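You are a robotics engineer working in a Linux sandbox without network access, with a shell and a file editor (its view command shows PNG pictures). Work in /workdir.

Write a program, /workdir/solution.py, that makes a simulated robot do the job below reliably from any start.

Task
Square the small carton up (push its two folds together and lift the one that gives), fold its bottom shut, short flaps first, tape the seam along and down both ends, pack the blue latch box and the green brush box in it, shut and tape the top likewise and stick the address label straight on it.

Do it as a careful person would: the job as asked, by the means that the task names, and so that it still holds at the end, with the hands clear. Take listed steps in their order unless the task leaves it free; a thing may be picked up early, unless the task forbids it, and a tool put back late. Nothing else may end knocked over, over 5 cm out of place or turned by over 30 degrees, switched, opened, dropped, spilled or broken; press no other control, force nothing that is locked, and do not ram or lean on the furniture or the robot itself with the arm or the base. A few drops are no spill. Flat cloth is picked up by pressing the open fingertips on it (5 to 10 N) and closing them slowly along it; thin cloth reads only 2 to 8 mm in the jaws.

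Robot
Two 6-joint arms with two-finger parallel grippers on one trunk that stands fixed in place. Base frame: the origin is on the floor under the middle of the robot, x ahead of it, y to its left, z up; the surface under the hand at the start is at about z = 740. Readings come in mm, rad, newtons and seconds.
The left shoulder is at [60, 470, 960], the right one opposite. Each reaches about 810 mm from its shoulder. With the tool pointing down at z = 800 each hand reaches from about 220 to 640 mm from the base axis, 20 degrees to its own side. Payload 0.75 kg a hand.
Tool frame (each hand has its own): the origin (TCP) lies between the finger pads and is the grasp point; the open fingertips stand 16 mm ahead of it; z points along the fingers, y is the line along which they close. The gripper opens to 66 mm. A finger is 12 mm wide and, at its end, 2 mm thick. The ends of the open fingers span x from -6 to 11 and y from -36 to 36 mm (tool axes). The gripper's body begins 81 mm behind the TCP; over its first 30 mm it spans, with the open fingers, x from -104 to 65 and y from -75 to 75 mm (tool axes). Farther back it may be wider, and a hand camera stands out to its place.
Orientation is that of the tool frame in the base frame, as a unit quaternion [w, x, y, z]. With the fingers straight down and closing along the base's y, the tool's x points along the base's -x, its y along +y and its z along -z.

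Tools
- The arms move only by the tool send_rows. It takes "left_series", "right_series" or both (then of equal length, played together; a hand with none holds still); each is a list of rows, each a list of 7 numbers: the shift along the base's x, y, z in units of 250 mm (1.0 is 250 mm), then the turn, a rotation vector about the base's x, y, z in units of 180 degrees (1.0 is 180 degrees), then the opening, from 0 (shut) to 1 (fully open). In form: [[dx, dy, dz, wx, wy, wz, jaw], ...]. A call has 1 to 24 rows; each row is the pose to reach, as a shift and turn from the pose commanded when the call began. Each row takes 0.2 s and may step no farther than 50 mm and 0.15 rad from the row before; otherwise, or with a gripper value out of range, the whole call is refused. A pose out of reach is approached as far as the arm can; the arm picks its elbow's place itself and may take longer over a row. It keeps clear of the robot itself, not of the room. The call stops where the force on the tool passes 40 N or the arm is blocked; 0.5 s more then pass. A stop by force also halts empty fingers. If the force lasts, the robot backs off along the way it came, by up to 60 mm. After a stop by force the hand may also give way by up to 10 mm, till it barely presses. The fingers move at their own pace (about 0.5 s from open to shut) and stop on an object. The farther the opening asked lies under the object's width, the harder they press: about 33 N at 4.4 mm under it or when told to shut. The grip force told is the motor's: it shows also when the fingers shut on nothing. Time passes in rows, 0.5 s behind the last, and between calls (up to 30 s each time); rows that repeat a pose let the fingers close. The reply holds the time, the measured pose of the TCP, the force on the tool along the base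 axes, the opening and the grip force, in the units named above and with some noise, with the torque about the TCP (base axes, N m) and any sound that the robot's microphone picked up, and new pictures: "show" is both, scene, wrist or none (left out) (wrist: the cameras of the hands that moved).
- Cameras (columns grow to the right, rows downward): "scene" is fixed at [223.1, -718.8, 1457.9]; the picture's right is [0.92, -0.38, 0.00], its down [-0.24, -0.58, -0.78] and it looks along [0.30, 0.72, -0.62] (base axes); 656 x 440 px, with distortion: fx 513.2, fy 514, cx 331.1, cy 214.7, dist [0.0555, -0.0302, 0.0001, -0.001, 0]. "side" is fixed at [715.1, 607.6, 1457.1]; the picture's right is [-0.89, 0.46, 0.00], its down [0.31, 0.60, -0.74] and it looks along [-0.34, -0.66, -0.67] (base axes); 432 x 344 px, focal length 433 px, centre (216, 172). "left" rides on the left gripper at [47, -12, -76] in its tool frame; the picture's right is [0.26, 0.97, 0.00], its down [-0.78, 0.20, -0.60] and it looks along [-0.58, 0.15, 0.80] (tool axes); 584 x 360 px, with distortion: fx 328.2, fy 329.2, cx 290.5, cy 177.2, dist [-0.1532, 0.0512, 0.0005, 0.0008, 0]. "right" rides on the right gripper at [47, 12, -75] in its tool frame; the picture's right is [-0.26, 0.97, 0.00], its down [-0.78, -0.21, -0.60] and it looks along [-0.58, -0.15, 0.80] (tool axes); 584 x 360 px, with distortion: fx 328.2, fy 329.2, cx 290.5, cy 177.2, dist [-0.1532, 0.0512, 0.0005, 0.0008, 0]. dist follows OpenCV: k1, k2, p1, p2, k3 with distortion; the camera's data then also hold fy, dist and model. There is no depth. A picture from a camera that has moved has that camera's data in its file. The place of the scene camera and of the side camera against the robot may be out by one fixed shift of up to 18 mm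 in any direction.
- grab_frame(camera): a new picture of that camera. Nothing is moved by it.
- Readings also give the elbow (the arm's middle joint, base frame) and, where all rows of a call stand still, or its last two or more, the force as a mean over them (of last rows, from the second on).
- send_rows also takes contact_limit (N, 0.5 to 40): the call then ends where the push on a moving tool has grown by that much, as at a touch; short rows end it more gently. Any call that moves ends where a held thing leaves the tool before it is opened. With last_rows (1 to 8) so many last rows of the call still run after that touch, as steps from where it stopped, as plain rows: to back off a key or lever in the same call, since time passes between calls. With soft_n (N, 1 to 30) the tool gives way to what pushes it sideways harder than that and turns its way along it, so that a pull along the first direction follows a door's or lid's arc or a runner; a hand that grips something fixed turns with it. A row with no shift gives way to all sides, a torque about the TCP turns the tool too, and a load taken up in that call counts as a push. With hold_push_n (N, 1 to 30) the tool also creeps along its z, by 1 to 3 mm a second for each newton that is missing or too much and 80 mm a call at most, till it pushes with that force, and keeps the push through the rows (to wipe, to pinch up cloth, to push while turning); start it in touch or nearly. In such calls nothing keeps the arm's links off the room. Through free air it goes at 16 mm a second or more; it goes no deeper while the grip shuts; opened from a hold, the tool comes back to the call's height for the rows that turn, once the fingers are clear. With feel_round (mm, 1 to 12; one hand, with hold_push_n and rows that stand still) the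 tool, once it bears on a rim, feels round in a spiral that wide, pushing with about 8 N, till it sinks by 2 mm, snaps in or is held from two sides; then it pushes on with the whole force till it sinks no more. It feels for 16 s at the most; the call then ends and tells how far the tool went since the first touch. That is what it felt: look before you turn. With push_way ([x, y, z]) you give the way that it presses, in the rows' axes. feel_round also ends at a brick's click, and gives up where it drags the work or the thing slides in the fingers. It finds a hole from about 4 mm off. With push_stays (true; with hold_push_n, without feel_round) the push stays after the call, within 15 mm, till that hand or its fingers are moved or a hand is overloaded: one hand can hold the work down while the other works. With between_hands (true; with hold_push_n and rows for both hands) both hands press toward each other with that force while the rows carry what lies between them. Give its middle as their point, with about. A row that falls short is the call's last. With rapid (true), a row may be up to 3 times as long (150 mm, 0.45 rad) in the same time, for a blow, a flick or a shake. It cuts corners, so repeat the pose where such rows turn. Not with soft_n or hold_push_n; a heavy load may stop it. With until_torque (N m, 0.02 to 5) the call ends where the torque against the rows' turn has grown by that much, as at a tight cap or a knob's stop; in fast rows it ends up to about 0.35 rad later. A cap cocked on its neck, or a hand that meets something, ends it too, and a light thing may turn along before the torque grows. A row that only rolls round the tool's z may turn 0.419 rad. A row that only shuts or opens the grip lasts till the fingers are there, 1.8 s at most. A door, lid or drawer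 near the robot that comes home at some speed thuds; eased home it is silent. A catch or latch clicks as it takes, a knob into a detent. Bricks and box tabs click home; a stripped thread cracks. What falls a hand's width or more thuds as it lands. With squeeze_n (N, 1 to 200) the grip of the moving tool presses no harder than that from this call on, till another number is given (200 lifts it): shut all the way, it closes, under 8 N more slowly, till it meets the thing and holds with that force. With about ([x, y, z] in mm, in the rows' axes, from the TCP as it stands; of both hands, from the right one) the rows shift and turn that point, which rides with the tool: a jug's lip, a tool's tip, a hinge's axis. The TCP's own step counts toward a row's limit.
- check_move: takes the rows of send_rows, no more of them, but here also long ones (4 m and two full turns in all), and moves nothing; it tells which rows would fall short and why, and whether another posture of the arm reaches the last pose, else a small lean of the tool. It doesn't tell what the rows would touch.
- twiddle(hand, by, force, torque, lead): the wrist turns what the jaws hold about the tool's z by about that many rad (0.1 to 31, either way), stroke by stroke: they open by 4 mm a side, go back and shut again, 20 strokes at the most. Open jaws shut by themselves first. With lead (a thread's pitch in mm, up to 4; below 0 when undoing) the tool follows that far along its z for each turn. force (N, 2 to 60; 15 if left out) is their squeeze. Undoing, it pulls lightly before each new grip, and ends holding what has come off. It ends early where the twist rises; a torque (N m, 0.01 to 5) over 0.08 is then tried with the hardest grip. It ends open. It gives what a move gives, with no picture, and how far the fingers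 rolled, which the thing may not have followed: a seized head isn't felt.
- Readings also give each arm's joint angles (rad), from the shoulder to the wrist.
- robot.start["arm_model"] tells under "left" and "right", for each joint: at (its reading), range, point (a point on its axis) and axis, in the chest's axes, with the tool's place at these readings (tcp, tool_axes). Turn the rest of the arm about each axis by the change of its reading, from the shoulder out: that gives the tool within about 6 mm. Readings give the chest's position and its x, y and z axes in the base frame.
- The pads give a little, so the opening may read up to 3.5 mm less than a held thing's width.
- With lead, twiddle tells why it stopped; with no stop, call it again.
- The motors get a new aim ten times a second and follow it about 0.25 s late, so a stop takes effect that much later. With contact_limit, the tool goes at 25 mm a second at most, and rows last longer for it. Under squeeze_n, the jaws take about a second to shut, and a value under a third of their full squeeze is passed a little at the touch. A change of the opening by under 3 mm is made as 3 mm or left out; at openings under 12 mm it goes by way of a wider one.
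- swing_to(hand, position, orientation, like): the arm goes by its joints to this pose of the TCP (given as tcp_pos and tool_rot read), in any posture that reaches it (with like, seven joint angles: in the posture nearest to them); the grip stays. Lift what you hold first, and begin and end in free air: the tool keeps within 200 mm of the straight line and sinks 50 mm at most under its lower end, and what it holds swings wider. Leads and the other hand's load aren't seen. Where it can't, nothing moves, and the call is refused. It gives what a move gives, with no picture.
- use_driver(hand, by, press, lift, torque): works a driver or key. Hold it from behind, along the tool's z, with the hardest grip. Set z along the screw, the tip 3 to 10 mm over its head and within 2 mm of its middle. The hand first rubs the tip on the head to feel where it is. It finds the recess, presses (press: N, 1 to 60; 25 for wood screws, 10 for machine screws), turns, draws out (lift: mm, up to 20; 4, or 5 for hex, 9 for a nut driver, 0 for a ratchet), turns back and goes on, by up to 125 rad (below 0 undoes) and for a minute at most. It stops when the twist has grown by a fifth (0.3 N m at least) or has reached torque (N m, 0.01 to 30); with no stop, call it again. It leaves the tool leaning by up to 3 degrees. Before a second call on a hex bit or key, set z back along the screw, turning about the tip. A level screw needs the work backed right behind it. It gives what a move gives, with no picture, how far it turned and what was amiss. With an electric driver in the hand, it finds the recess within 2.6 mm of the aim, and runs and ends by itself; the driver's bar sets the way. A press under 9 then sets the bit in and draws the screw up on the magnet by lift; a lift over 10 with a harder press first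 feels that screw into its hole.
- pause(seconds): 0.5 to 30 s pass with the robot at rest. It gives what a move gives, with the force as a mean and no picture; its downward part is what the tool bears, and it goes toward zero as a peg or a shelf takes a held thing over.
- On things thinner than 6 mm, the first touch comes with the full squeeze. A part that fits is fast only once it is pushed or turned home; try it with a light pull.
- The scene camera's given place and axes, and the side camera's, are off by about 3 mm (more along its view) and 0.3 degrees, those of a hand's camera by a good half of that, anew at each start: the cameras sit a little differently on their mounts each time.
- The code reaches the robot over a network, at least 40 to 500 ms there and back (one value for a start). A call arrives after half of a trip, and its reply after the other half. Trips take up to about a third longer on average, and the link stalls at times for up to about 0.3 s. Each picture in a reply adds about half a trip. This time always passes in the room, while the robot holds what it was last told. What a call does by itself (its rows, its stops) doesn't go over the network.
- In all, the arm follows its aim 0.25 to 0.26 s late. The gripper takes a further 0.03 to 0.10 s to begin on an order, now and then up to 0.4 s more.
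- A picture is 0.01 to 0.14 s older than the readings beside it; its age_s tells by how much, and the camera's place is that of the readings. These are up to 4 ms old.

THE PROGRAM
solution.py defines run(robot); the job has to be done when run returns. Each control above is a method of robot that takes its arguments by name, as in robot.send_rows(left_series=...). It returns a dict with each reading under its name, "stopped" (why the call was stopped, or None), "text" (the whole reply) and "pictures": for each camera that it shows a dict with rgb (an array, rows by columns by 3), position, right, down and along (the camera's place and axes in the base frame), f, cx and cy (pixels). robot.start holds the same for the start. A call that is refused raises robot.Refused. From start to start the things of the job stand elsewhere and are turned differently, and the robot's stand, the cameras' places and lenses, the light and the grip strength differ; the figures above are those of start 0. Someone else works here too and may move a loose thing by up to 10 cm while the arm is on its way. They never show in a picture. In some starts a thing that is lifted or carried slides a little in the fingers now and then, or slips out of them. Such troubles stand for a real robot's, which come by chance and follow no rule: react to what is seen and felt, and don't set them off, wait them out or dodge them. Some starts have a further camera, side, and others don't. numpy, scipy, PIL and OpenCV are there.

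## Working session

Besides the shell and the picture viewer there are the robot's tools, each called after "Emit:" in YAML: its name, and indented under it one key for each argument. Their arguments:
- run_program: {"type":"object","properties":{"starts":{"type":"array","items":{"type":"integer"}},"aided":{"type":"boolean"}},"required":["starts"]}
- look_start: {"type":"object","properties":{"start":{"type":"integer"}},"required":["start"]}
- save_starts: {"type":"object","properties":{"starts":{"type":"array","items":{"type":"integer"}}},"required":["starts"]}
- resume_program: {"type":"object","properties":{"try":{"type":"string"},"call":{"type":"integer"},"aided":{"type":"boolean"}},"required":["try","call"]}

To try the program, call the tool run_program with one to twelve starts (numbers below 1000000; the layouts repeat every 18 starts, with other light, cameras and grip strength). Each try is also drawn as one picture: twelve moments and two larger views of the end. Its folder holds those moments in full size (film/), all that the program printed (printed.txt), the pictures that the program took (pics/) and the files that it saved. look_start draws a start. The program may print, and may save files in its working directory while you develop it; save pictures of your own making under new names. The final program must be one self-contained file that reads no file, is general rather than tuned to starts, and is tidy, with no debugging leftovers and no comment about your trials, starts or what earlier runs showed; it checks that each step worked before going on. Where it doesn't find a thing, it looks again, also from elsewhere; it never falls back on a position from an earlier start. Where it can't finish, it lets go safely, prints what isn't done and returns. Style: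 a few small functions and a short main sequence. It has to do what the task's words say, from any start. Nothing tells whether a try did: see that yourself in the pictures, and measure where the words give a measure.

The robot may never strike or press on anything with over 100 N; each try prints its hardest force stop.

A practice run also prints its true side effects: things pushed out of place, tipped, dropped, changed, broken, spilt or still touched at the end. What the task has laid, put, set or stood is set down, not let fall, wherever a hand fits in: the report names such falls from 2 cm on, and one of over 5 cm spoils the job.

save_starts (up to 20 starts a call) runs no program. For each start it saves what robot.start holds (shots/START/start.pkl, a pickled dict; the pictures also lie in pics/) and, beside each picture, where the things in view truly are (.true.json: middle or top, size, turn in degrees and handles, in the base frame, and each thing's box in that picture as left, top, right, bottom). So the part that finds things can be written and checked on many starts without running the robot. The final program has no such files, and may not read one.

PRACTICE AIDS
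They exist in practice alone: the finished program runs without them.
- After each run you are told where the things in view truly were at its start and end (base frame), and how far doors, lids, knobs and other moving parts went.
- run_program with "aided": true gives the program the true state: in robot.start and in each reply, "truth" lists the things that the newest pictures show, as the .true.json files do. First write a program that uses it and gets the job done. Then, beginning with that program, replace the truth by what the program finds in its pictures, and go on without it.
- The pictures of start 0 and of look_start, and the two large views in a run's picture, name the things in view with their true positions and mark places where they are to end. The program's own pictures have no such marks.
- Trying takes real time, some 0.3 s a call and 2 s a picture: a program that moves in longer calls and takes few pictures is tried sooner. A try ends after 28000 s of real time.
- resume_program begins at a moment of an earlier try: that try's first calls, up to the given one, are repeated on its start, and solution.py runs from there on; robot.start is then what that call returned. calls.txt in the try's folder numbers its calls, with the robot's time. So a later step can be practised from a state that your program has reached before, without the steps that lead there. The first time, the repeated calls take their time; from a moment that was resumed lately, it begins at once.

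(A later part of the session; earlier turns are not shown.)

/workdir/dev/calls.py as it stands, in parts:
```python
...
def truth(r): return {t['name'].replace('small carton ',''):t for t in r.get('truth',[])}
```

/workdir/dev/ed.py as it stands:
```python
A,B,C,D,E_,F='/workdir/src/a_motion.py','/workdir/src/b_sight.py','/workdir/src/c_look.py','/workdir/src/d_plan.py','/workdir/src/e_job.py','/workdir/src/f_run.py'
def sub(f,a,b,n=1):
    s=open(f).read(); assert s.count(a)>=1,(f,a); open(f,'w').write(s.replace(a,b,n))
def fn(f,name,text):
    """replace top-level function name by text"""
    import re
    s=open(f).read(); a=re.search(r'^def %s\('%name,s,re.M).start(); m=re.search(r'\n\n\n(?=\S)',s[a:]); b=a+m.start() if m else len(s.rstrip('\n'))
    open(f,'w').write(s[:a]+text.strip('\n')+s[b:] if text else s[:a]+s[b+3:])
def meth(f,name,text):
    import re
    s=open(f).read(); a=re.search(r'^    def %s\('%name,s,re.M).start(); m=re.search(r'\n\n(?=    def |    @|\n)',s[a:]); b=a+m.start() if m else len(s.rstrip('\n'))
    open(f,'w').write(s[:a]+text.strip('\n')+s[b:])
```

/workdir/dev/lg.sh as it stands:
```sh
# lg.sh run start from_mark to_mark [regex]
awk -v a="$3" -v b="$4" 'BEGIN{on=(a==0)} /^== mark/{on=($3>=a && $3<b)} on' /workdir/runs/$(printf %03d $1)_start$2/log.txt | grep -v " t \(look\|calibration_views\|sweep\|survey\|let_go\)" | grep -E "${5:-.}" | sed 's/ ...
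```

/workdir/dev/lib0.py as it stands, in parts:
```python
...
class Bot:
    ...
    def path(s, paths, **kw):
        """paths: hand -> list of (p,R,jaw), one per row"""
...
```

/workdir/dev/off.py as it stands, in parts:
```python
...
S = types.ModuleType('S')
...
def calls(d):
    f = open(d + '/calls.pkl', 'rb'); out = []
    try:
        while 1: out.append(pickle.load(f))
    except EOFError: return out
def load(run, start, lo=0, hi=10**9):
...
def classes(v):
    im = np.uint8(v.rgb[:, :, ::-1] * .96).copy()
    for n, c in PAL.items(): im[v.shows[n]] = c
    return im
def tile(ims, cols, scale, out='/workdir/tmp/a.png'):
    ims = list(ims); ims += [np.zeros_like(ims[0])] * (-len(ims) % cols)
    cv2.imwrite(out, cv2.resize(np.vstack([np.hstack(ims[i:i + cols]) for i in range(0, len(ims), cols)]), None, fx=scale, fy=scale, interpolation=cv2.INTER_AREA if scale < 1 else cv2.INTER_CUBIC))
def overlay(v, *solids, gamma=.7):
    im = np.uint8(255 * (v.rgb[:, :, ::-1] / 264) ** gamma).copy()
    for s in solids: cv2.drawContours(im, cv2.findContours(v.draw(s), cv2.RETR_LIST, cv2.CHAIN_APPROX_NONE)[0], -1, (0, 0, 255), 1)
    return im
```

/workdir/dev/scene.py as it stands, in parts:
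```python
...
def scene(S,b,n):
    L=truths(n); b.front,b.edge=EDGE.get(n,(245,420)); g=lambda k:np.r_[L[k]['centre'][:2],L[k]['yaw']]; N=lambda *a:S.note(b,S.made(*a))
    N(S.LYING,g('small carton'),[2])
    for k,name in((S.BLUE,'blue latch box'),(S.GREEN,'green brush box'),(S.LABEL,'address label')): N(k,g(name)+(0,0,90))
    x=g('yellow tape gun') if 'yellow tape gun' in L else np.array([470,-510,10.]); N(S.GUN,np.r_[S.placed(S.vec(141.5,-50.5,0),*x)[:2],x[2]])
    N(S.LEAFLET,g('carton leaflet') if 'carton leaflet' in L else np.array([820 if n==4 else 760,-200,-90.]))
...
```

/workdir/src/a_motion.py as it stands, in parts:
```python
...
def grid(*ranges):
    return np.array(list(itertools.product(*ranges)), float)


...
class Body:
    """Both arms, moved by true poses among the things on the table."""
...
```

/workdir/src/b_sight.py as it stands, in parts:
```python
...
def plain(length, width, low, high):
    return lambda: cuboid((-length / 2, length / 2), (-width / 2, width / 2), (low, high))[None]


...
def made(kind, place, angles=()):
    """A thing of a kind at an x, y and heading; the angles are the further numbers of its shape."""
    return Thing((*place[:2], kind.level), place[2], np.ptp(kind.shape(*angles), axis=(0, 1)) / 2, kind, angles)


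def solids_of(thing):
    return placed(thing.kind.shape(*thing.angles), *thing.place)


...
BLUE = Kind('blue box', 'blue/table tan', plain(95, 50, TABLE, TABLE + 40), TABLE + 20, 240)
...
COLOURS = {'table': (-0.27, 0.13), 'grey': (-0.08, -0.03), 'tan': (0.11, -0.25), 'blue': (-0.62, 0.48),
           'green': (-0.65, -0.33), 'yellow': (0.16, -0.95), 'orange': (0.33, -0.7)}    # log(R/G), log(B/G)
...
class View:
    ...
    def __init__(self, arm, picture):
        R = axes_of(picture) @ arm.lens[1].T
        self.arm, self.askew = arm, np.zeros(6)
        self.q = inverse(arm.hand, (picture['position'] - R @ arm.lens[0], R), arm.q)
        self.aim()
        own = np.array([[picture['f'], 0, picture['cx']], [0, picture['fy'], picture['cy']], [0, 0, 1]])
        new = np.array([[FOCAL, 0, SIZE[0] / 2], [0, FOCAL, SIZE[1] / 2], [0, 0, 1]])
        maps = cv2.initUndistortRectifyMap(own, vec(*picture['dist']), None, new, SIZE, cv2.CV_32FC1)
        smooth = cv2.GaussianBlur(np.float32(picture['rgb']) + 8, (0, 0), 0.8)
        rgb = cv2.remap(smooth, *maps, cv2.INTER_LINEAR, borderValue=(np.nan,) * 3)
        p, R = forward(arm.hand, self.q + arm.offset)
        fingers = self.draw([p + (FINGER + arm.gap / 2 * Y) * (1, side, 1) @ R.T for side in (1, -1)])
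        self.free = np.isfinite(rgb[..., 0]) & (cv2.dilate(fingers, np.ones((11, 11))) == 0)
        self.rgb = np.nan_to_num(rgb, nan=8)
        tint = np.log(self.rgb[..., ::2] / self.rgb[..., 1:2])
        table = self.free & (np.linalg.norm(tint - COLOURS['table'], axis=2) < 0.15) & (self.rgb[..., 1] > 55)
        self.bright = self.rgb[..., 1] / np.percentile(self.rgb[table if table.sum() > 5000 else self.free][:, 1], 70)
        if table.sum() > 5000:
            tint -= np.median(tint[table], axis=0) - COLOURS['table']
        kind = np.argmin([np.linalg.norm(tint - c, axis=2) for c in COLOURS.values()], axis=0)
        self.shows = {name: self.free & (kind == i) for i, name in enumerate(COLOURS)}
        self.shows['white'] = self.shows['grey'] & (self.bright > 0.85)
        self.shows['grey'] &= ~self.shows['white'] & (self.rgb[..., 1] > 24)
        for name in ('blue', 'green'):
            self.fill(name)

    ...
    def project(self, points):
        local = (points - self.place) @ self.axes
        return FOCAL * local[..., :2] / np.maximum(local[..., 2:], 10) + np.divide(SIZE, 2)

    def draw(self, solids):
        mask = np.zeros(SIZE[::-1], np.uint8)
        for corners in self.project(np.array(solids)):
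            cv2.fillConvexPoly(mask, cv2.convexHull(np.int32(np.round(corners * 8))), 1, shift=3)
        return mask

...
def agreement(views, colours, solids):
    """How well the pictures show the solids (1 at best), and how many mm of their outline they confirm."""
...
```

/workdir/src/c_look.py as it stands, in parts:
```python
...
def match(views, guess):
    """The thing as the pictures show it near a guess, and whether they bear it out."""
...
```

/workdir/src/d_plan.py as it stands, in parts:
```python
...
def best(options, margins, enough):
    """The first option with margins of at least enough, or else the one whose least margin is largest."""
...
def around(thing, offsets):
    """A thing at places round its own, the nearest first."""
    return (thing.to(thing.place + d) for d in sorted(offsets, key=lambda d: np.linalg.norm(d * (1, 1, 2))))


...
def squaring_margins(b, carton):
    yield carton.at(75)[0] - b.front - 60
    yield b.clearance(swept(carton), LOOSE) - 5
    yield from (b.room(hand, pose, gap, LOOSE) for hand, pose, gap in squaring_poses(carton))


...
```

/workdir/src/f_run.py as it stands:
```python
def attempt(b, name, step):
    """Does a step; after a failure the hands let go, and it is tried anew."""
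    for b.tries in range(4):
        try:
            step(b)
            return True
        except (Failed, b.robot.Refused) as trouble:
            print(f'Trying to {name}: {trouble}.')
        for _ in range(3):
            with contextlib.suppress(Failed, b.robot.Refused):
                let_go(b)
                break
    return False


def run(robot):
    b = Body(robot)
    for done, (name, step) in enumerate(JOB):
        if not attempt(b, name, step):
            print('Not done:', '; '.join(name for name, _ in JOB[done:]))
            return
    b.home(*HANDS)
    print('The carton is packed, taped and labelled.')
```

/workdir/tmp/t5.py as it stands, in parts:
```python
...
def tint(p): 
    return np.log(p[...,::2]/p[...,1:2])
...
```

```bash
cd /workdir; cat > tmp/t6.py <<'E'
import sys; sys.path.insert(0,'/workdir/dev')
from off import *
import os
if len(sys.argv)>1: S.COLOURS['blue']=eval(sys.argv[1])
res={}
for run,starts in ((53,(19,20,21,22,24,25,27,28,30,32,33,34)),):
  for start in starts:
    arms,views,T=load(run,start,0,130)
    for v in views:
        if v.arm.hand!='left': continue
        for k,key in ((S.BLUE,'blue latch box'),(S.GREEN,'green brush box')):
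            t=v.truth.get(key)
            if not t or t['centre'][2]>762: continue
            g=S.made(k,(*t['centre'][:2],t['yaw']+90)); s=S.solids_of(g); m=v.draw(s)>0
            if v.n<55: continue
            if m.sum()<1500 or (m&v.free).sum()<.97*m.sum() or np.abs(v.project(s[0])-(340,210)).max(0)[1]>190: continue
            th,seen=S.match([v],g); a=S.agreement([v],k.colours,S.solids_of(th))
            res.setdefault(k.name,[]).append((start,v.n,*a,*(th.place-g.place),np.linalg.norm(v.place-g.centre)))
for k,r in res.items():
    r=np.array(r); print(k,len(r),'inside',np.percentile(r[:,2],(0,10,50)).round(2).tolist(),'outline',np.percentile(r[:,3],(0,10,50)),'yaw',np.abs(r[:,6]).max()); print(r[np.argsort(r[:,2])[:4]].round(2).tolist())
E
python3 tmp/t6.py & python3 tmp/t6.py "(-0.42,0.45)" > tmp/o2; wait; cat tmp/o2
```

```text
green box 3 inside [0.83, 0.84, 0.9] outline [259.  264.6 287. ] yaw 0.3442964015015946
[[21.0, 81.0, 0.83, 322.0, -1.34, -0.47, 0.34, 452.62], [19.0, 60.0, 0.9, 287.0, -3.99, 4.86, 0.22, 321.1], [28.0, 89.0, 0.96, 259.0, -7.68, -1.47, 0.21, 237.6]]
blue box 8 inside [0.12, 0.2, 0.62] outline [133.  157.5 220.5] yaw 1.3129749418366572
[[21.0, 63.0, 0.12, 133.0, -3.35, 1.07, -1.31, 380.0], [21.0, 83.0, 0.23, 168.0, -3.1, 1.79, -0.42, 435.01], [21.0, 61.0, 0.4, 189.0, -2.06, 2.34, 0.57, 319.72], [21.0, 59.0, 0.59, 168.0, -1.96, 1.5, -1.02, 238.1]]
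green box 3 inside [0.83, 0.84, 0.9] outline [259.  264.6 287. ] yaw 0.3442964015015946
[[21.0, 81.0, 0.83, 322.0, -1.34, -0.47, 0.34, 452.62], [19.0, 60.0, 0.9, 287.0, -3.99, 4.86, 0.22, 321.1], [28.0, 89.0, 0.96, 259.0, -7.68, -1.47, 0.21, 237.6]]
blue box 8 inside [0.69, 0.78, 0.92] outline [266.  266.  297.5] yaw 1.2578385687455125
[[21.0, 83.0, 0.69, 315.0, -3.1, 2.59, 1.06, 435.01], [21.0, 63.0, 0.82, 315.0, -2.33, 2.54, -0.22, 380.0], [21.0, 61.0, 0.91, 441.0, -2.53, 2.84, 0.55, 319.72], [21.0, 59.0, 0.91, 280.0, -1.96, 2.55, 0.27, 238.1]]
```

```bash
cd /workdir; cat > tmp/t7.py <<'E'
import sys; sys.path.insert(0,'/workdir/dev')
from off import *
S.COLOURS['blue']=(-0.42,0.45)
rows=[];ims=[]
for start in (19,20,21,22,24,25,27,28,30,32,33,34):
    arms,views,T=load(53,start,0,130)
    for v in views:
        t=v.truth.get('blue latch box')
        if not t: continue
        s=S.solids_of(S.made(S.BLUE,(*t['centre'][:2],t['yaw']+90))); m=cv2.dilate(v.draw(s),np.ones((41,41)))>0
        rows.append(((v.shows['blue']&~m).sum(),start,v.n,v))
rows.sort(key=lambda r:-r[0]); print([r[:3] for r in rows[:12]])
for r in rows[:4]: ims+=[overlay(r[3]),classes(r[3])]
tile(ims,4,0.5)
E
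python3 tmp/t7.py
```

```text
[(np.int64(7445), 20, 28), (np.int64(6187), 20, 19), (np.int64(5900), 21, 4), (np.int64(5785), 28, 123), (np.int64(5285), 20, 33), (np.int64(4537), 22, 27), (np.int64(4495), 21, 74), (np.int64(4457), 28, 116), (np.int64(3759), 28, 89), (np.int64(3688), 19, 29), (np.int64(2938), 22, 19), (np.int64(2549), 22, 99)]
```

View /workdir/tmp/a.png

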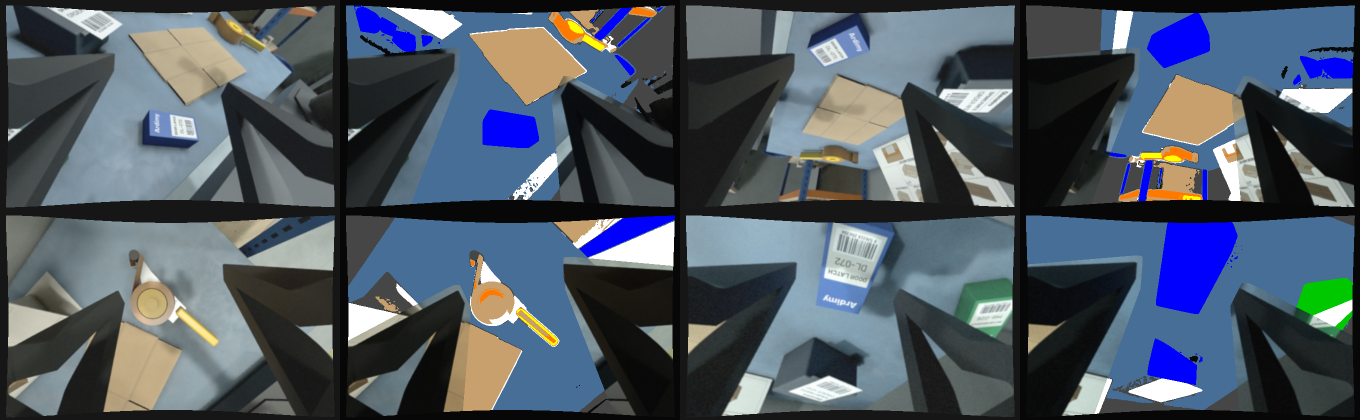

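```bash
cd /workdir; python3 - <<'E'
import sys; sys.path.insert(0,'/workdir/dev')
from ed import *
sub(B,"""        self.shows = {name: self.free & (kind == i) for i, name in enumerate(COLOURS)}
""","""        kind[(self.bright > 0.7) & (tint[..., 1] > 0.29)] = list(COLOURS).index('blue')    # a sheen makes it paler
        self.shows = {name: self.free & (kind == i) for i, name in enumerate(COLOURS)}
""")
E
cat > tmp/t3.py <<'E'
import sys; sys.path.insert(0,'/workdir/dev')
from off import *
ims=[]
for start in (19,27,28,32,33):
    arms,views,T=load(53,start,300)
    vs=[v for v in views if 'is_packed' in v.who][:2]
    for v in vs:
        t=v.truth['blue latch box']
        for col in ('blue/table tan','blue table white/tan orange'):
            k=S.BLUE._replace(colours=col,shape=S.plain(95,50,747,787)); g=S.made(k,(*t['centre'][:2],t['yaw']+90))
            th,seen=S.match([v],g); print(start,v.n,col,th.place-g.place,seen,'%.2f %d'%S.agreement([v],col,S.solids_of(th)),t['centre'][2])
    ims+= [overlay(v,S.solids_of(th)),classes(v)]
tile(ims[:8],4,0.55)
E
python3 tmp/t3.py & python3 tmp/t6.py > tmp/o2; wait; cat tmp/o2
```

```text
19 367 blue/table tan [-2.3  1.9  0.9] True 0.85 231 767.0
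19 367 blue table white/tan orange [-1.3  2.5  0. ] True 0.97 259 767.0
19 379 blue/table tan [-2.9  2.   1.2] True 0.89 252 767.0
19 379 blue table white/tan orange [-2.   1.8 -0.4] True 0.97 245 767.0
27 382 blue/table tan [-0.9  0.6  1.1] False 0.60 140 767.0
27 382 blue table white/tan orange [0.8 0.4 0.9] True 0.97 294 767.0
27 394 blue/table tan [-0.2  0.5  1. ] True 0.89 266 767.0
27 394 blue table white/tan orange [0.4 1.6 0.7] True 0.97 182 767.0
28 426 blue/table tan [-13.1  -6.2   0.9] True 0.91 294 760.0
28 426 blue table white/tan orange [-22.5 -23.5 -11.3] False 0.96 98 760.0
28 451 blue/table tan [-9.4 -1.8 -2.3] False 0.58 126 767.0
28 451 blue table white/tan orange [-8.4 -2.3 -1. ] True 0.96 294 767.0
32 471 blue/table tan [1.4 0.6 0.1] False 0.63 133 768.0
32 471 blue table white/tan orange [ 2.6  0.8 -0.6] True 0.97 273 768.0
32 483 blue/table tan [1.6 0.8 0.1] True 0.90 245 768.0
32 483 blue table white/tan orange [ 2.2  0.6 -0.3] True 0.97 266 768.0
33 376 blue/table tan [ 1.9 -0.5  0.2] False 0.62 133 767.0
33 376 blue table white/tan orange [ 3.4 -0.7 -0.9] True 0.96 280 767.0
33 388 blue/table tan [ 3.5 -1.5  0.1] True 0.87 252 767.0
33 388 blue table white/tan orange [ 4.1 -1.9  0.2] True 0.97 273 767.0
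green box 3 inside [0.83, 0.84, 0.9] outline [259.  264.6 287. ] yaw 0.3442964015015946
[[21.0, 81.0, 0.83, 322.0, -1.34, -0.47, 0.34, 452.62], [19.0, 60.0, 0.9, 287.0, -3.99, 4.86, 0.22, 321.1], [28.0, 89.0, 0.96, 259.0, -7.68, -1.47, 0.21, 237.6]]
blue box 8 inside [0.88, 0.89, 0.93] outline [280.  280.  353.5] yaw 1.3900511576233896
[[21.0, 85.0, 0.88, 441.0, -1.7, 0.28, 0.3, 446.54], [21.0, 83.0, 0.89, 413.0, -2.87, 2.44, 0.27, 435.01], [21.0, 63.0, 0.89, 378.0, -2.17, 2.61, 0.24, 380.0], [21.0, 61.0, 0.92, 413.0, -2.24, 2.5, 0.54, 319.72]]
```

View /workdir/tmp/a.png

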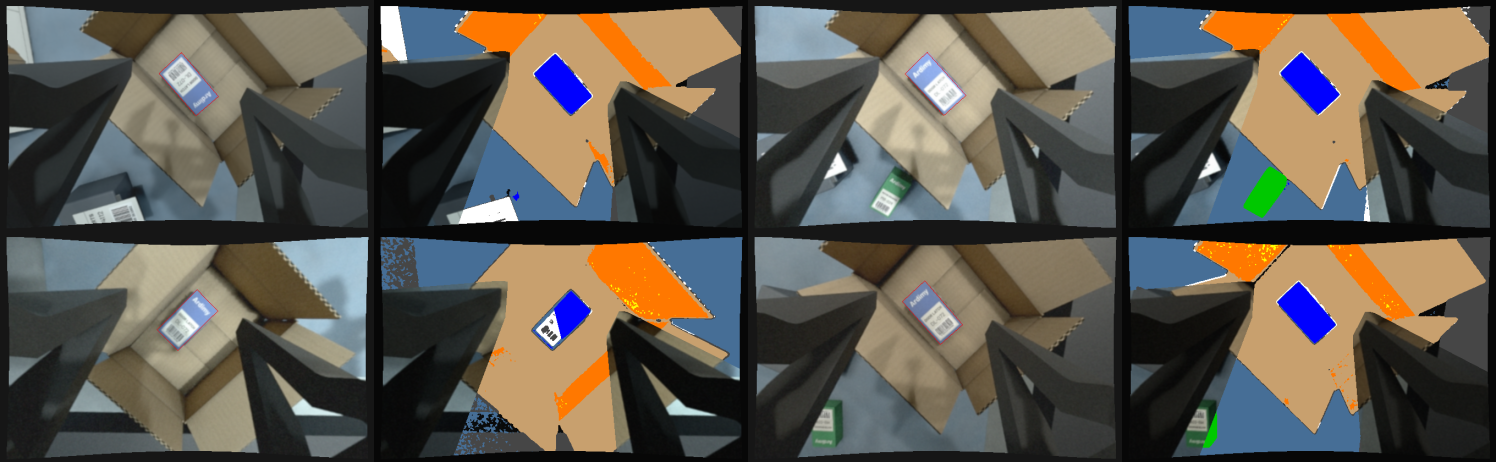

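```bash
cd /workdir; cat > tmp/t8.py <<'E'
import sys; sys.path.insert(0,'/workdir/dev')
from off import *
for run,start in ((53,21),(53,22),(53,28),(53,34),(51,13)):
    C=calls('/workdir/runs/%03d_start%d'%(run,start))
    for i,(n,k,r,x) in enumerate(C):
        s=r.get('stopped') or ''
        if 'held thing left' in s and any(w[0] in('take_box','set_box','tape','take_gun','put_back') for w in x['who']):
            print(run,start,i,[w[0] for w in x['who']][-5:],s[:200])
            for j in range(i-6,i+3):
                r2=C[j][2]; h='left' if 'left hand' in s else 'right'
                t=[t for t in r2.get('truth',[]) if 'box' in t['name']] if h=='left' else [t for t in r2.get('truth',[]) if 'gun' in t['name']]
                print('   ',j,C[j][0],r2.get('time_s'),r2.get(h+'_tcp_pos'),r2.get(h+'_finger_gap'),[(q['name'][:2],q['centre'],q['yaw'],q.get('tilt')) for q in t] if j>=i-1 else '')
E
python3 tmp/t8.py | cut -c1-220
```

```text
53 21 140 ['g', 'move', 'play', 'send', 'f'] stopped in row 6 (left hand): the held thing left the tool; the commanded pose is now the measured one
    134 send_rows 471.4 [294.5, 207.6, 844.2] 66.0 
    135 grab_frame None None None 
    136 send_rows 474.6 [306.8, 191.3, 808.7] 66.0 
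    137 send_rows 476.4 [308.0, 189.8, 809.8] 66.0 
    138 send_rows 478.8 [306.0, 193.0, 773.9] 66.0 
    139 send_rows 480.8 [306.4, 193.2, 774.1] 48.8 [('bl', [308.0, 186.0, 760.0], 28.0, 0), ('gr', [290.0, 360.0, 756.0], -15.0, 0)]
    140 send_rows 483.4 [306.5, 190.6, 834.6] 0.0 [('bl', [305.0, 193.0, 760.0], 31.0, 0), ('gr', [290.0, 360.0, 756.0], -15.0, 0)]
    141 grab_frame None None None [('bl', [305.0, 193.0, 760.0], 31.0, 0), ('gr', [290.0, 360.0, 756.0], -15.0, 0)]
    142 send_rows 486.1 [306.4, 190.7, 834.5] 12.1 [('bl', [305.0, 193.0, 760.0], 31.0, 0), ('gr', [290.0, 360.0, 756.0], -15.0, 0)]
53 22 85 ['g', 'travel', 'play', 'send', 'f'] stopped in row 7 (left hand): the held thing left the tool; the commanded pose is now the measured one
    79 send_rows 246.6 [397.8, -7.7, 805.9] 66.1 
    80 send_rows 248.3 [397.0, -6.8, 804.6] 66.1 
    81 send_rows 250.0 [397.7, -8.2, 807.4] 66.1 
    82 send_rows 252.0 [397.5, -8.0, 773.8] 66.1 
    83 send_rows 253.8 [397.5, -8.1, 773.9] 48.3 
    84 send_rows 256.1 [397.7, -7.5, 830.4] 48.3 [('bl', [407.0, -2.0, 817.0], 99.0, 0), ('gr', [384.0, 226.0, 756.0], 60.0, 0)]
    85 send_rows 266.2 [442.4, 46.4, 883.1] 0.0 [('bl', [401.0, 20.0, 760.0], 103.0, 0), ('gr', [384.0, 226.0, 756.0], 60.0, 0)]
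    86 grab_frame None None None [('bl', [401.0, 20.0, 760.0], 103.0, 0), ('gr', [384.0, 226.0, 756.0], 60.0, 0)]
    87 send_rows 268.5 [442.5, 46.6, 883.1] 11.9 [('bl', [401.0, 20.0, 760.0], 103.0, 0), ('gr', [384.0, 226.0, 756.0], 60.0, 0)]
53 28 415 ['g', 'travel', 'play', 'send', 'f'] stopped in row 7 (left hand): the held thing left the tool; the commanded pose is now the measured one
    409 send_rows 1114.2 [454.1, 181.7, 807.0] 65.9 
    410 send_rows 1115.8 [454.5, 182.9, 807.3] 65.9 
    411 send_rows 1117.4 [455.1, 182.9, 808.1] 65.9 
    412 send_rows 1119.4 [456.0, 182.7, 775.1] 65.9 
    413 send_rows 1121.2 [456.1, 182.7, 775.3] 48.5 
    414 send_rows 1123.4 [454.4, 182.9, 832.2] 48.5 [('bl', [455.0, 186.0, 817.0], -120.0, 0), ('gr', [335.0, 214.0, 756.0], -61.0, 0)]
    415 send_rows 1126.0 [457.2, 178.5, 959.7] 0.0 [('bl', [459.0, 195.0, 760.0], -122.0, 0), ('gr', [335.0, 214.0, 756.0], -61.0, 0)]
    416 grab_frame None None None [('bl', [459.0, 195.0, 760.0], -122.0, 0), ('gr', [335.0, 214.0, 756.0], -61.0, 0)]
    417 send_rows 1128.2 [457.2, 178.5, 959.6] 12.0 [('bl', [459.0, 195.0, 760.0], -122.0, 0), ('gr', [335.0, 214.0, 756.0], -61.0, 0)]
53 34 219 ['g', 'move', 'play', 'send', 'f'] stopped in row 5 (right hand): the held thing left the tool; the commanded pose is now the measured one
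    213 send_rows 554.5 [544.6, -261.3, 1077.1] 21.8 
    214 send_rows 558.6 [544.7, -261.6, 1077.5] 21.8 
    215 send_rows 562.6 [544.7, -261.7, 1077.7] 21.8 
    216 send_rows 564.0 [544.7, -261.8, 1077.8] 21.8 
    217 send_rows 566.6 [544.7, -261.9, 1078.0] 21.8 
    218 send_rows 568.5 [544.7, -261.8, 1078.0] 21.8 [('ye', [552.0, -276.0, 1028.0], 127.0, 91)]
    219 send_rows 570.4 [552.2, -268.1, 1038.8] 0.0 []
    220 grab_frame None None None []
    221 send_rows 572.0 [552.2, -268.1, 1038.8] 0.0 []
51 13 270 ['g', 'move', 'play', 'send', 'f'] stopped in row 5 (right hand): the held thing left the tool; the commanded pose is now the measured one
    264 send_rows 750.3 [192.5, 70.4, 1060.1] 22.4 
    265 send_rows 754.7 [192.5, 70.4, 1060.2] 22.4 
    266 send_rows 757.9 [193.0, 70.6, 1100.9] 22.4 
    267 send_rows 763.5 [408.3, -114.0, 1171.0] 22.4 
    268 send_rows 768.9 [448.6, -430.9, 1158.9] 21.8 
    269 send_rows 774.3 [412.0, -505.5, 946.0] 21.8 [('ye', [455.0, -481.0, 906.0], 8.0, 42)]
    270 send_rows 776.5 [413.5, -505.5, 916.8] 0.0 [('ye', [420.0, -559.0, 769.0], 36.0, 0)]
    271 grab_frame None None None [('ye', [420.0, -559.0, 769.0], 36.0, 0)]Traceback (most recent call last):
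  File "/workdir/tmp/t8.py", line 10, in <module>
    r2=C[j][2]; h='left' if 'left hand' in s else 'right'
       ~^^^
IndexError: list index out of range
```

```bash
cd /workdir; cat dev/scene.py dev/all.sh dev/fake.py dev/ed.py; for s in 20 22; do W=140 bash dev/lg.sh 53 $s 2 3 | head -24; done
```

```text
import glob,pickle,numpy as np,cv2
from layouts import layout
EDGE={6:(244,368),8:(244,464),11:(240,468),15:(244,464),0:(188,468),1:(240,476),2:(188,220),3:(176,472),4:(296,320),5:(240,480),7:(176,316),9:(244,380),10:(240,268),13:(240,468),14:(246,316),17:(290,424)}
def truths(n):
    L=layout(n%18)
    for d in glob.glob('/workdir/runs/04[45]_start%d'%(n%18)):
        f=open(d+'/calls.pkl','rb')
        try:
            while 1:
                for t in pickle.load(f)[2].get('truth',[]): L.setdefault(t['name'],t)
        except EOFError: pass
    return L
def scene(S,b,n):
    L=truths(n); b.front,b.edge=EDGE.get(n,(245,420)); g=lambda k:np.r_[L[k]['centre'][:2],L[k]['yaw']]; N=lambda *a:S.note(b,S.made(*a))
    N(S.LYING,g('small carton'),[2])
    for k,name in((S.BLUE,'blue latch box'),(S.GREEN,'green brush box'),(S.LABEL,'address label')): N(k,g(name)+(0,0,90))
    x=g('yellow tape gun') if 'yellow tape gun' in L else np.array([470,-510,10.]); N(S.GUN,np.r_[S.placed(S.vec(141.5,-50.5,0),*x)[:2],x[2]])
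    N(S.LEAFLET,g('carton leaflet') if 'carton leaflet' in L else np.array([820 if n==4 else 760,-200,-90.]))
def draw(S,b,n,old,pts):
    im=np.full((380,600,3),255,np.uint8); px=lambda p:(int(250-p[1]*.5),int(430-p[0]*.5))
    cv2.rectangle(im,px((b.front,b.edge)),px((900,-900)),(240,225,210),-1)
    for p in pts: cv2.circle(im,px(p),1,(0,0,255) if p[2]<790 else (180,180,255),-1)
    for T,w in((old,1),(b.things,2)):
        for k,t in T.items(): cv2.polylines(im,[cv2.convexHull(np.array([px(p) for p in t.points()]))],True,{'blue box':(255,0,0),'green box':(0,160,0),'carton':(40,120,190)}.get(k,(60,60,60)),w)
    cv2.putText(im,str(n),(5,20),0,.7,(0,0,0),2); return im
cd /workdir; timeout 560 python3 dev/fake.py $1 > tmp/d1.txt 2>&1 & timeout 560 python3 dev/fake.py $2 > tmp/d2.txt 2>&1; wait; cat tmp/d1.txt tmp/d2.txt
"""A perfect robot for dry runs."""
import sys, os, pickle, importlib.util, numpy as np
from scipy.spatial.transform import Rotation
sys.path.insert(0, '/workdir/dev'); os.chdir('/workdir/tmp')
from layouts import layout
spec = importlib.util.spec_from_file_location('sol', '/workdir/solution.py'); S = importlib.util.module_from_spec(spec); spec.loader.exec_module(S); S.DRY = True
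import traceback; JOBLINE = open('/workdir/solution.py').read().split('def take_box')[0].count('\n')
def links(h, q):
    s = -S.SIDE[h]; e = S.SHOULDER[h] + S.rz(s * q[0]) @ S.ry(q[1]) @ S.vec(60, 0, 300); p, R = S.forward(h, q); w = p - 200 * R[:, 2]
    return np.linspace(e, w, 8)
class Fake:
    class Refused(Exception): pass
    def __init__(s, n, truth=None, verbose=False):
        s.start = pickle.load(open('/workdir/shots/%d/start.pkl' % n, 'rb')); s.t = s.n = 0; s.verbose = verbose; s.W = {}; s.tag = ''; s.extra = None
        s.truth = list((truth or layout(n)).values()); s.told, s.q, s.jaw = {}, {}, {}
        for h in S.HANDS:
            a = S.Arm(h, s.start); s.told[h], s.q[h], s.jaw[h] = a.told, a.q - S.droop(h, a.q), 1.
        s.start = dict(s.start, truth=s.truth)
    def reply(s):
        r = dict(time_s=s.t, stopped=None, text='', pictures={}, truth=s.truth)
        for h in S.HANDS:
            q = s.q[h] + S.droop(h, s.q[h]); p, R = S.forward(h, q); x, y, z, w = Rotation.from_matrix(R).as_quat()
            r.update({h + '_tcp_pos': list(p), h + '_tool_rot': [w, x, y, z], h + '_joint angles': list(np.insert(q, 2, 0)), h + '_finger_gap': 66 * s.jaw[h], h + '_contact_force': [0, 0, 0], h + '_wrist_torque': [0, 0, 0]})
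        return r
    def warn(s, key, v):
        if v > 0: key = s.tag + ':' + [f.name + str(f.lineno) for f in traceback.extract_stack() if 'solution' in f.filename and f.lineno > JOBLINE and f.name not in ('f', 'g', 'roll', '<lambda>')][-1] + ':' + key; s.W[key] = max(s.W.get(key, 0), round(float(v)))
    def send_rows(s, left_series=None, right_series=None, **k):
        s.n += 1; ser = {h: r for h, r in (('left', left_series), ('right', right_series)) if r}; base = dict(s.told)
        n = len(next(iter(ser.values()))); assert n <= 24
        for i in range(n):
            for h, rows in ser.items():
                r = np.array(rows[i]); p, R = base[h][0] + 250 * r[:3], S.turn(r[3:6] * np.pi) @ base[h][1]; assert 0 <= r[6] <= 1
                assert np.linalg.norm(p - s.told[h][0]) <= 50.01 and np.linalg.norm(S.rotvec(R @ s.told[h][1].T)) <= .1501
                q = S.inverse(h, (p, R), s.q[h]); s.warn(h[0] + 'jump', np.degrees(np.abs(q - s.q[h]).max()) - 28)
                s.told[h], s.q[h], s.jaw[h] = (p, R), q, r[6]
                s.warn(h[0] + 'reach', np.linalg.norm(p - S.HAND * R[:, 2] - S.SHOULDER[h]) - 601)
                for j in range(6): s.warn('%sq%d' % (h[0], j + 1), np.degrees(max(S.LOW[j] - q[j], q[j] - S.HIGH[j])) + 1)
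                s.warn(h[0] + 'sing', 8 - np.degrees(q[4]))
            P = {h: S.hull(S.forward(h, s.q[h] + S.droop(h, s.q[h])), 66 * s.jaw[h]) for h in S.HANDS}; L = {h: links(h, s.q[h]) for h in S.HANDS}
            D = lambda a, b: np.linalg.norm(a[:, None] - b[None], axis=2).min()
            s.warn('hands', 18 - D(P['left'], P['right'])); s.warn('links', 50 - min(D(P['left'], L['right']), D(L['left'], P['right']), D(L['left'], L['right']) - 30))
            for h in ser: s.warn(h[0] + 'plinth', 8 - S.PLINTH.distance(P[h])); s.warn(h[0] + 'table', 748 - P[h][16:, 2].min())
            if s.extra: s.extra(s, P, ser)
        s.t += .2 * n + .9
        if s.verbose: print('#%d' % s.n, s.tag, *['%s%s' % (h[0], np.degrees(s.q[h]).round().astype(int)) for h in ser])
        return s.reply()
    def grab_frame(s, camera): s.n += 1; return dict(text='', pictures={}, truth=s.truth)
    def pause(s, seconds): s.n += 1; s.t += seconds; return s.reply()
from scene import scene
S.check = lambda *a: None; S.snap = lambda b, h: None; S.match = S.recognise = lambda v, g: (g, True); S.agreement = lambda *a: (1, 999)
S.is_packed = lambda b, k: b.things.pop(k.name, None) or True; S.tape_shows = lambda *a: True
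_reply = Fake.reply
Fake.reply = lambda s: dict(_reply(s), text='heard: rip' + (', snap' if s.n % 3 == 0 else ''))
def extra(s, P, ser):
    b = S.B0
    for h in ser:
        pose = S.forward(h, s.q[h] + S.droop(h, s.q[h])); L = pose[0] + b.arm[h].load @ pose[1].T; pts = np.vstack([P[h], L])
        for k, t in b.things.items():
            if k in ('carton', 'plinth', 'label') or k == 'tape gun' and s.tag in ('6', '13') or k == 'feeder' and s.tag == '14' and b.arm[h].pose[0][2] < 850 and t.distance(b.arm[h].pose[0]) < 40: continue
            s.warn(h[0] + ' ' + k, 5 - t.distance(pts if k not in ('blue box', 'green box', 'tape gun') or s.tag not in {'blue box': ('1', '10', '11'), 'green box': ('1', '10', '11'), 'tape gun': ('6', '13')}[k] else np.vstack([P[h][16:], L])))
if __name__ == '__main__':
    spy = S.spy
    for n in map(int, sys.argv[1].split(',')):
        f = Fake(n, verbose=len(sys.argv) > 2); f.extra = extra
        S.JOB = (('find', lambda b: (scene(S, b, n), b.home(*S.HANDS))),) + S.JOB[1:]; S.RESUME = None
        S.HOLD=3; S.run(f); S.spy = lambda: None; b = S.B0
        print(n, '%d s, %d calls' % (f.t, f.n), 'W', b.work.place, 'P', b.packing.place[:2], ' '.join('%s=%d' % kv for kv in f.W.items()))
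A,B,C,D,E_,F='/workdir/src/a_motion.py','/workdir/src/b_sight.py','/workdir/src/c_look.py','/workdir/src/d_plan.py','/workdir/src/e_job.py','/workdir/src/f_run.py'
def sub(f,a,b,n=1):
    s=open(f).read(); assert s.count(a)>=1,(f,a); open(f,'w').write(s.replace(a,b,n))
def fn(f,name,text):
    """replace top-level function name by text"""
    import re
    s=open(f).read(); a=re.search(r'^def %s\('%name,s,re.M).start(); m=re.search(r'\n\n\n(?=\S)',s[a:]); b=a+m.start() if m else len(s.rstrip('\n'))
    open(f,'w').write(s[:a]+text.strip('\n')+s[b:] if text else s[:a]+s[b+3:])
def meth(f,name,text):
    import re
    s=open(f).read(); a=re.search(r'^    def %s\('%name,s,re.M).start(); m=re.search(r'\n\n(?=    def |    @|\n)',s[a:]); b=a+m.start() if m else len(s.rstrip('\n'))
    open(f,'w').write(s[:a]+text.strip('\n')+s[b:])
== mark 2 call 98 square the carton up
   SEE carton guess (431 -278 -90) -> [ 430.6 -277.   -89.6] [2.8] True 0.99 1484 w2 C(437 -281 742) h-90
#103 310s t drag:1219 R(430 -353 789) e(-1 -1 -4) F(-1 0 -2) g66 w2 C(437 -281 742) h-90
#104 312s m drag:1220 R(427 -355 749) e(-4 -3 -3) F(-8 -2 12) g66 w2 C(437 -281 742) h-90
#105 316s m drag:1221 R(335 -353 750) e(-3 -1 -2) F(-2 -1 3) g66 w2 C(370 -279 742) h-95
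#106 318s m drag:1222 R(341 -351 793) e(3 1 0) F(2 1 -1) g66 w2 C(370 -279 742) h-94
   SEE carton guess (347 -277 -90) -> [ 362.  -275.   -94.2] [3.2] True 0.99 1351 w2 C(370 -279 742) h-94
#109 329s t raise_fold:1243 L(369 -149 821) e(-2 1 1) F(-4 7 -1) g0 R(344 -515 823) e(-3 1 -4) F(-1 0 -1) g66 w2 C(370 -279 742) h-94
#110 331s m raise_fold:1244 L(372 -151 754) e(1 0 -1) F(-5 8 1) g0 R(347 -515 762) e(0 -1 -4) F(2 1 -3) g66 w2 C(370 -279 742) h-94
#112 334s m raise_fold:1247 L(371 -151 738) e(0 1 -2) F(-1 2 3) g0 R(344 -514 747) e(-3 1 -2) F(-2 0 18) g65 w2 C(370 -279 742) h-94
#113 336s m raise_fold:1249 L(372 -155 739) e(2 3 -1) F(-3 5 3) g0 R(346 -509 754) e(-2 0 -2) F(-1 1 0) g66 w2 C(370 -279 742) h-94
#114 337s m keep_level:1231 R(346 -509 755) e(-1 -1 -2) F(-2 1 -1) g66 w2 C(370 -279 742) h-94
#115 339s m raise_fold:1251 L(366 -176 767) e(-8 -6 3) F(3 -4 0) g0 R(348 -496 756) e(0 6 -1) F(-2 1 -1) g66 w2 C(370 -272 742) h-94
#116 340s m raise_fold:1253 L(353 -183 768) e(-20 -13 3) F(5 -8 -2) g0 R(348 -490 756) e(0 13 0) F(1 -2 0) g66 w2 C(371 -265 742) h-94
#117 343s m raise_fold:1255 L(353 -185 771) e(-21 -15 6) F(-5 9 0) g0 R(347 -484 784) e(-1 15 -2) F(5 0 -1) g66 w2 C(372 -262 742) h-95
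#118 345s m raise_fold:1258 L(366 -175 767) e(-7 -6 2) F(-4 4 2) g0 R(351 -479 823) e(2 3 0) F(3 0 -1) g66 w2 C(372 -262 742) h-95
#119 348s m raise_fold:1258 L(367 -174 766) e(-7 -5 2) F(-8 12 2) g0 R(352 -455 854) e(1 3 -1) F(2 0 0) g66 w2 C(372 -262 742) h-95
#120 350s m raise_fold:1258 L(367 -174 765) e(-7 -4 1) F(-7 11 1) g0 R(354 -423 878) e(1 5 0) F(2 1 0) g66 w2 C(372 -262 742) h-95
#121 352s m raise_fold:1258 L(368 -175 769) e(-6 -6 4) F(-8 12 3) g0 R(357 -387 894) e(1 4 1) F(0 -1 0) g66 w2 C(372 -262 742) h-95
#122 354s m raise_fold:1258 L(367 -174 765) e(-7 -4 1) F(-7 11 2) g0 R(360 -348 897) e(2 5 -1) F(4 0 1) g66 w2 C(372 -262 742) h-95
#123 356s m bend_walls:1268 R(355 -353 891) e(-3 0 -8) F(-1 0 -1) g66 w2 C(372 -262 742) h-95
#124 358s m bend_walls:1269 L(376 -138 799) e(0 1 -5) F(5 -7 -2) g0 w2 C(372 -262 742) h-95
#125 363s t bend_walls:1271 L(306 370 998) e(-4 0 -2) F(0 0 1) g66 w2 C(372 -262 742) h-95
#126 366s m bend_walls:1272 R(360 -280 868) e(-4 -2 -10) F(1 1 0) g66 w2 C(372 -262 742) h-95
== mark 2 call 114 square the carton up
   SEE carton guess (556 -230 -114) -> [ 555.3 -229.8 -114.3] [2.3] True 0.99 1295 w2
#119 356s t drag:1219 R(524 -298 790) e(-1 0 -3) F(4 2 -1) g66 w2
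#120 359s m drag:1220 R(521 -299 750) e(-4 -1 -2) F(-7 -2 12) g66 w2
#122 366s m drag:1221 R(364 -212 751) e(3 -2 -2) F(2 -3 5) g66 w2
#123 368s m drag:1222 R(361 -210 790) e(1 0 -3) F(4 3 -2) g66 w2
   SEE carton guess (399 -146 -114) -> [ 401.3 -140.  -115.3] [5.1] True 0.99 896 w2
#126 380s t raise_fold:1243 L(455 -25 817) e(-1 1 -3) F(5 -4 0) g0 R(300 -361 825) e(-1 -1 -2) F(0 -1 -2) g66 w2
#127 383s m raise_fold:1244 L(453 -26 752) e(-1 2 -3) F(-8 8 1) g0 R(300 -358 763) e(-1 0 -2) F(0 -1 0) g66 w2
#131 390s m raise_fold:1247 L(455 -27 743) e(-2 3 -7) F(1 -2 0) g0 R(296 -359 743) e(-5 -1 -5) F(2 1 -1) g66 w2
#132 392s m raise_fold:1249 L(454 -34 749) e(-2 2 -7) F(4 -4 -1) g0 R(305 -352 752) e(1 0 -1) F(2 0 -1) g66 w2
#133 393s m keep_level:1231 R(305 -352 753) e(1 0 0) F(2 -1 0) g66 w2
#134 395s m raise_fold:1251 L(440 -53 759) e(-15 -9 -5) F(-6 6 0) g0 R(311 -341 756) e(4 6 2) F(2 1 -1) g66 w2
#135 397s m keep_level:1231 R(311 -342 754) e(5 5 3) F(0 1 -1) g66 w2
#136 398s m raise_fold:1253 L(420 -67 758) e(-35 -23 -6) F(10 -10 -3) g0 R(312 -339 754) e(6 8 3) F(-2 -2 -3) g66 w2
#137 400s m keep_level:1231 R(313 -339 754) e(7 8 4) F(-3 0 0) g66 w2
#138 401s m keep_level:1231 R(314 -338 754) e(7 9 5) F(-2 -1 0) g66 w2
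#139 403s m keep_level:1231 R(314 -338 754) e(8 9 6) F(-1 -1 0) g66 w2
#140 406s m raise_fold:1255 L(421 -69 766) e(-33 -26 2) F(-9 8 0) g0 R(319 -335 793) e(11 9 7) F(2 0 0) g66 w2
#141 409s m raise_fold:1258 L(443 -52 763) e(-12 -8 -1) F(-10 9 2) g0 R(317 -328 825) e(2 1 2) F(-3 -1 -1) g66 w2
#142 411s m raise_fold:1258 L(443 -51 763) e(-12 -7 -1) F(-10 8 2) g0 R(328 -306 857) e(3 1 3) F(2 0 0) g66 w2
#143 414s m raise_fold:1258 L(444 -51 763) e(-11 -7 -1) F(-10 9 1) g0 R(341 -278 879) e(3 2 2) F(1 -1 0) g66 w2
#144 416s m raise_fold:1258 L(444 -50 762) e(-11 -7 -1) F(-9 8 2) g0 R(355 -246 894) e(1 1 1) F(-2 -1 -2) g66 w2
#145 419s m raise_fold:1258 L(445 -52 767) e(-10 -8 4) F(-3 1 1) g0 R(374 -212 900) e(3 0 2) F(0 0 -1) g66 w2
```

```bash
cd /workdir; cat dev/layouts.py; cat > tmp/sq.py <<'E'
import sys; sys.path.insert(0,'/workdir/dev')
from off import *
from scene import *
import types
class Bd: pass
def body(n):
    b=Bd(); b.things,b.found={'plinth':S.PLINTH},{}
    b.clearance=types.MethodType(S.Body.clearance,b); b.room=types.MethodType(S.Body.room,b); scene(S,b,n); return b
if __name__=='__main__':
  for n in range(18):
    b=body(n); c=b.found[S.CARTON]
    g,m=S.best(S.around(c,S.grid(range(-240,141,12),range(-120,241,12),[0])),lambda p:S.squaring_margins(b,p),30)
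    print(n,'C',c.place.round(),'L',b.found['label'].place.round(),'G',b.found['tape gun'].place.round(),b.front,b.edge,'->',g.place[:2].round(),round(m),np.array(list(S.squaring_margins(b,g))).round().astype(int))
E
python3 tmp/sq.py | sed 's/\. / /g; s/\.\]/]/g; s/  */ /g'
```

```text
import json,glob,numpy as np,cv2,pickle
def layout(s):
    T={}
    for f in glob.glob('/workdir/shots/%d/pics/*.true.json'%s):
        for t in json.load(open(f))['things']: T[t['name']]=t
    return T
if __name__=='__main__':
    ims=[]
    for s in range(18):
        T=layout(s); im=np.full((330,460,3),255,np.uint8); k=0.36
        px=lambda x,y:(int(200-y*k),int(325-x*k))
        def rect(c,sz,yaw,col,off=(0,0)):
            a=np.radians(yaw); R=np.array([[np.cos(a),-np.sin(a)],[np.sin(a),np.cos(a)]])
            P=[np.array(c[:2])+R@(np.array([i*sz[0]/2,j*sz[1]/2])+off) for i,j in((1,1),(1,-1),(-1,-1),(-1,1))]
            cv2.polylines(im,[np.array([px(*p) for p in P])],True,col,2)
        for y in(470,-470): cv2.circle(im,px(60,y),5,(0,0,0),-1); cv2.circle(im,px(60,y),int(600*k),(200,200,200),1)
        cv2.line(im,px(170,600),px(170,-800),(120,120,120),1); cv2.line(im,px(0,0),px(900,0),(220,220,220),1)
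        o='%2d'%s
        for n,col in(('small carton',(40,120,190)),('blue latch box',(255,0,0)),('green brush box',(0,160,0)),('label feeder',(0,0,0)),('yellow tape gun',(0,200,230)),('carton leaflet',(150,0,150))):
            if n not in T: o+=' | %s -'%n[:5]; continue
            t=T[n]; o+=' | %s %d %d %d'%(n[:5],*t['centre'][:2],t['yaw'])
            if n=='small carton': rect(t['centre'],(370,254),t['yaw'],col,(75,0))
            else: rect(t['centre'],t['size'],t['yaw'],col)
        cv2.putText(im,str(s),(5,20),0,0.7,(0,0,0),2); ims.append(im); print(o)
    cv2.imwrite('/workdir/tmp/a.png',cv2.resize(np.vstack([np.hstack(ims[i:i+6]) for i in(0,6,12)]),None,fx=.72,fy=.72,interpolation=cv2.INTER_AREA))
0 C [287 16 -87] L [548 232 18] G [ 567 -431 34] 188 468 -> [359 4] 12 [115 17 36 36 49 48 91 119 16 19 12]
1 C [ 438 -84 -119] L [484 229 18] G [ 592 -577 -6] 240 476 -> [426 -72] 0 [90 15 0 1 18 1 60 96 33 26 13]
2 C [ 437 -281 -90] L [537 -43 31] G [ 625 -669 37] 188 220 -> [ 353 -269] 6 [105 6 12 21 49 62 105 114 112 14 12]
3 C [ 392 -154 -72] L [469 243 7] G [ 608 -540 3] 176 472 -> [368 -34] 3 [155 7 11 15 3 29 46 92 45 30 12]
4 C [ 553 -235 -115] L [562 137 -5] G [ 667 -627 21] 296 320 -> [397 -91] -4 [ 9 -2 1 -4 41 1 60 91 66 33 12]
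5 C [435 -81 -98] L [586 214 6] G [ 674 -505 5] 240 480 -> [459 -93] 20 [149 30 32 26 47 20 95 120 27 33 23]
6 C [ 375 -117 -64] L [581 147 7] G [ 612 -556 18] 244 368 -> [423 -9] -4 [152 2 5 10 -4 1 26 41 -4 33 12]
7 C [ 344 -228 -85] L [446 72 -13] G [ 553 -550 28] 176 316 -> [ 344 -216] 3 [115 5 17 12 33 4 87 112 118 3 12]
8 C [467 -36 -80] L [636 162 5] G [ 619 -537 -10] 244 464 -> [455 -72] 19 [164 25 31 31 45 26 67 87 19 33 20]
9 C [ 545 -159 -91] L [579 115 25] G [ 631 -619 -8] 244 380 -> [ 449 -159] 12 [144 12 17 15 60 18 105 124 79 33 16]
10 C [ 513 -249 -102] L [535 50 -30] G [ 713 -731 -11] 240 268 -> [ 369 -213] 12 [ 53 14 14 17 47 35 85 99 125 28 12]
11 C [ 425 -144 -80] L [604 221 -14] G [ 667 -544 9] 240 468 -> [ 461 -120] 25 [174 30 32 31 46 33 56 66 48 33 25]
12 C [ 417 -164 -89] L [544 39 6] G [ 618 -535 10] 245 420 -> [ 357 -104] 12 [ 53 13 30 30 43 44 89 107 100 18 12]
13 C [445 -55 -90] L [550 220 0] G [ 607 -501 10] 240 468 -> [457 -91] 19 [157 34 33 21 48 19 106 117 29 33 22]
14 C [ 407 -192 -63] L [573 47 -23] G [ 670 -544 21] 246 316 -> [371 24] -9 [99 -9 21 27 -8 66 86 55 -3 33 12]
15 C [445 -55 -90] L [550 220 0] G [ 607 -501 10] 244 464 -> [457 -91] 19 [153 34 33 21 48 19 106 117 29 33 22]
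16 C [ 359 -152 -93] L [546 125 10] G [ 655 -527 11] 245 420 -> [ 359 -152] 12 [ 50 23 31 27 56 18 87 103 116 19 12]
17 C [ 400 -125 -77] L [633 80 -37] G [ 670 -505 22] 290 424 -> [ 448 -125] 16 [115 26 19 18 33 22 110 110 61 33 16]
```

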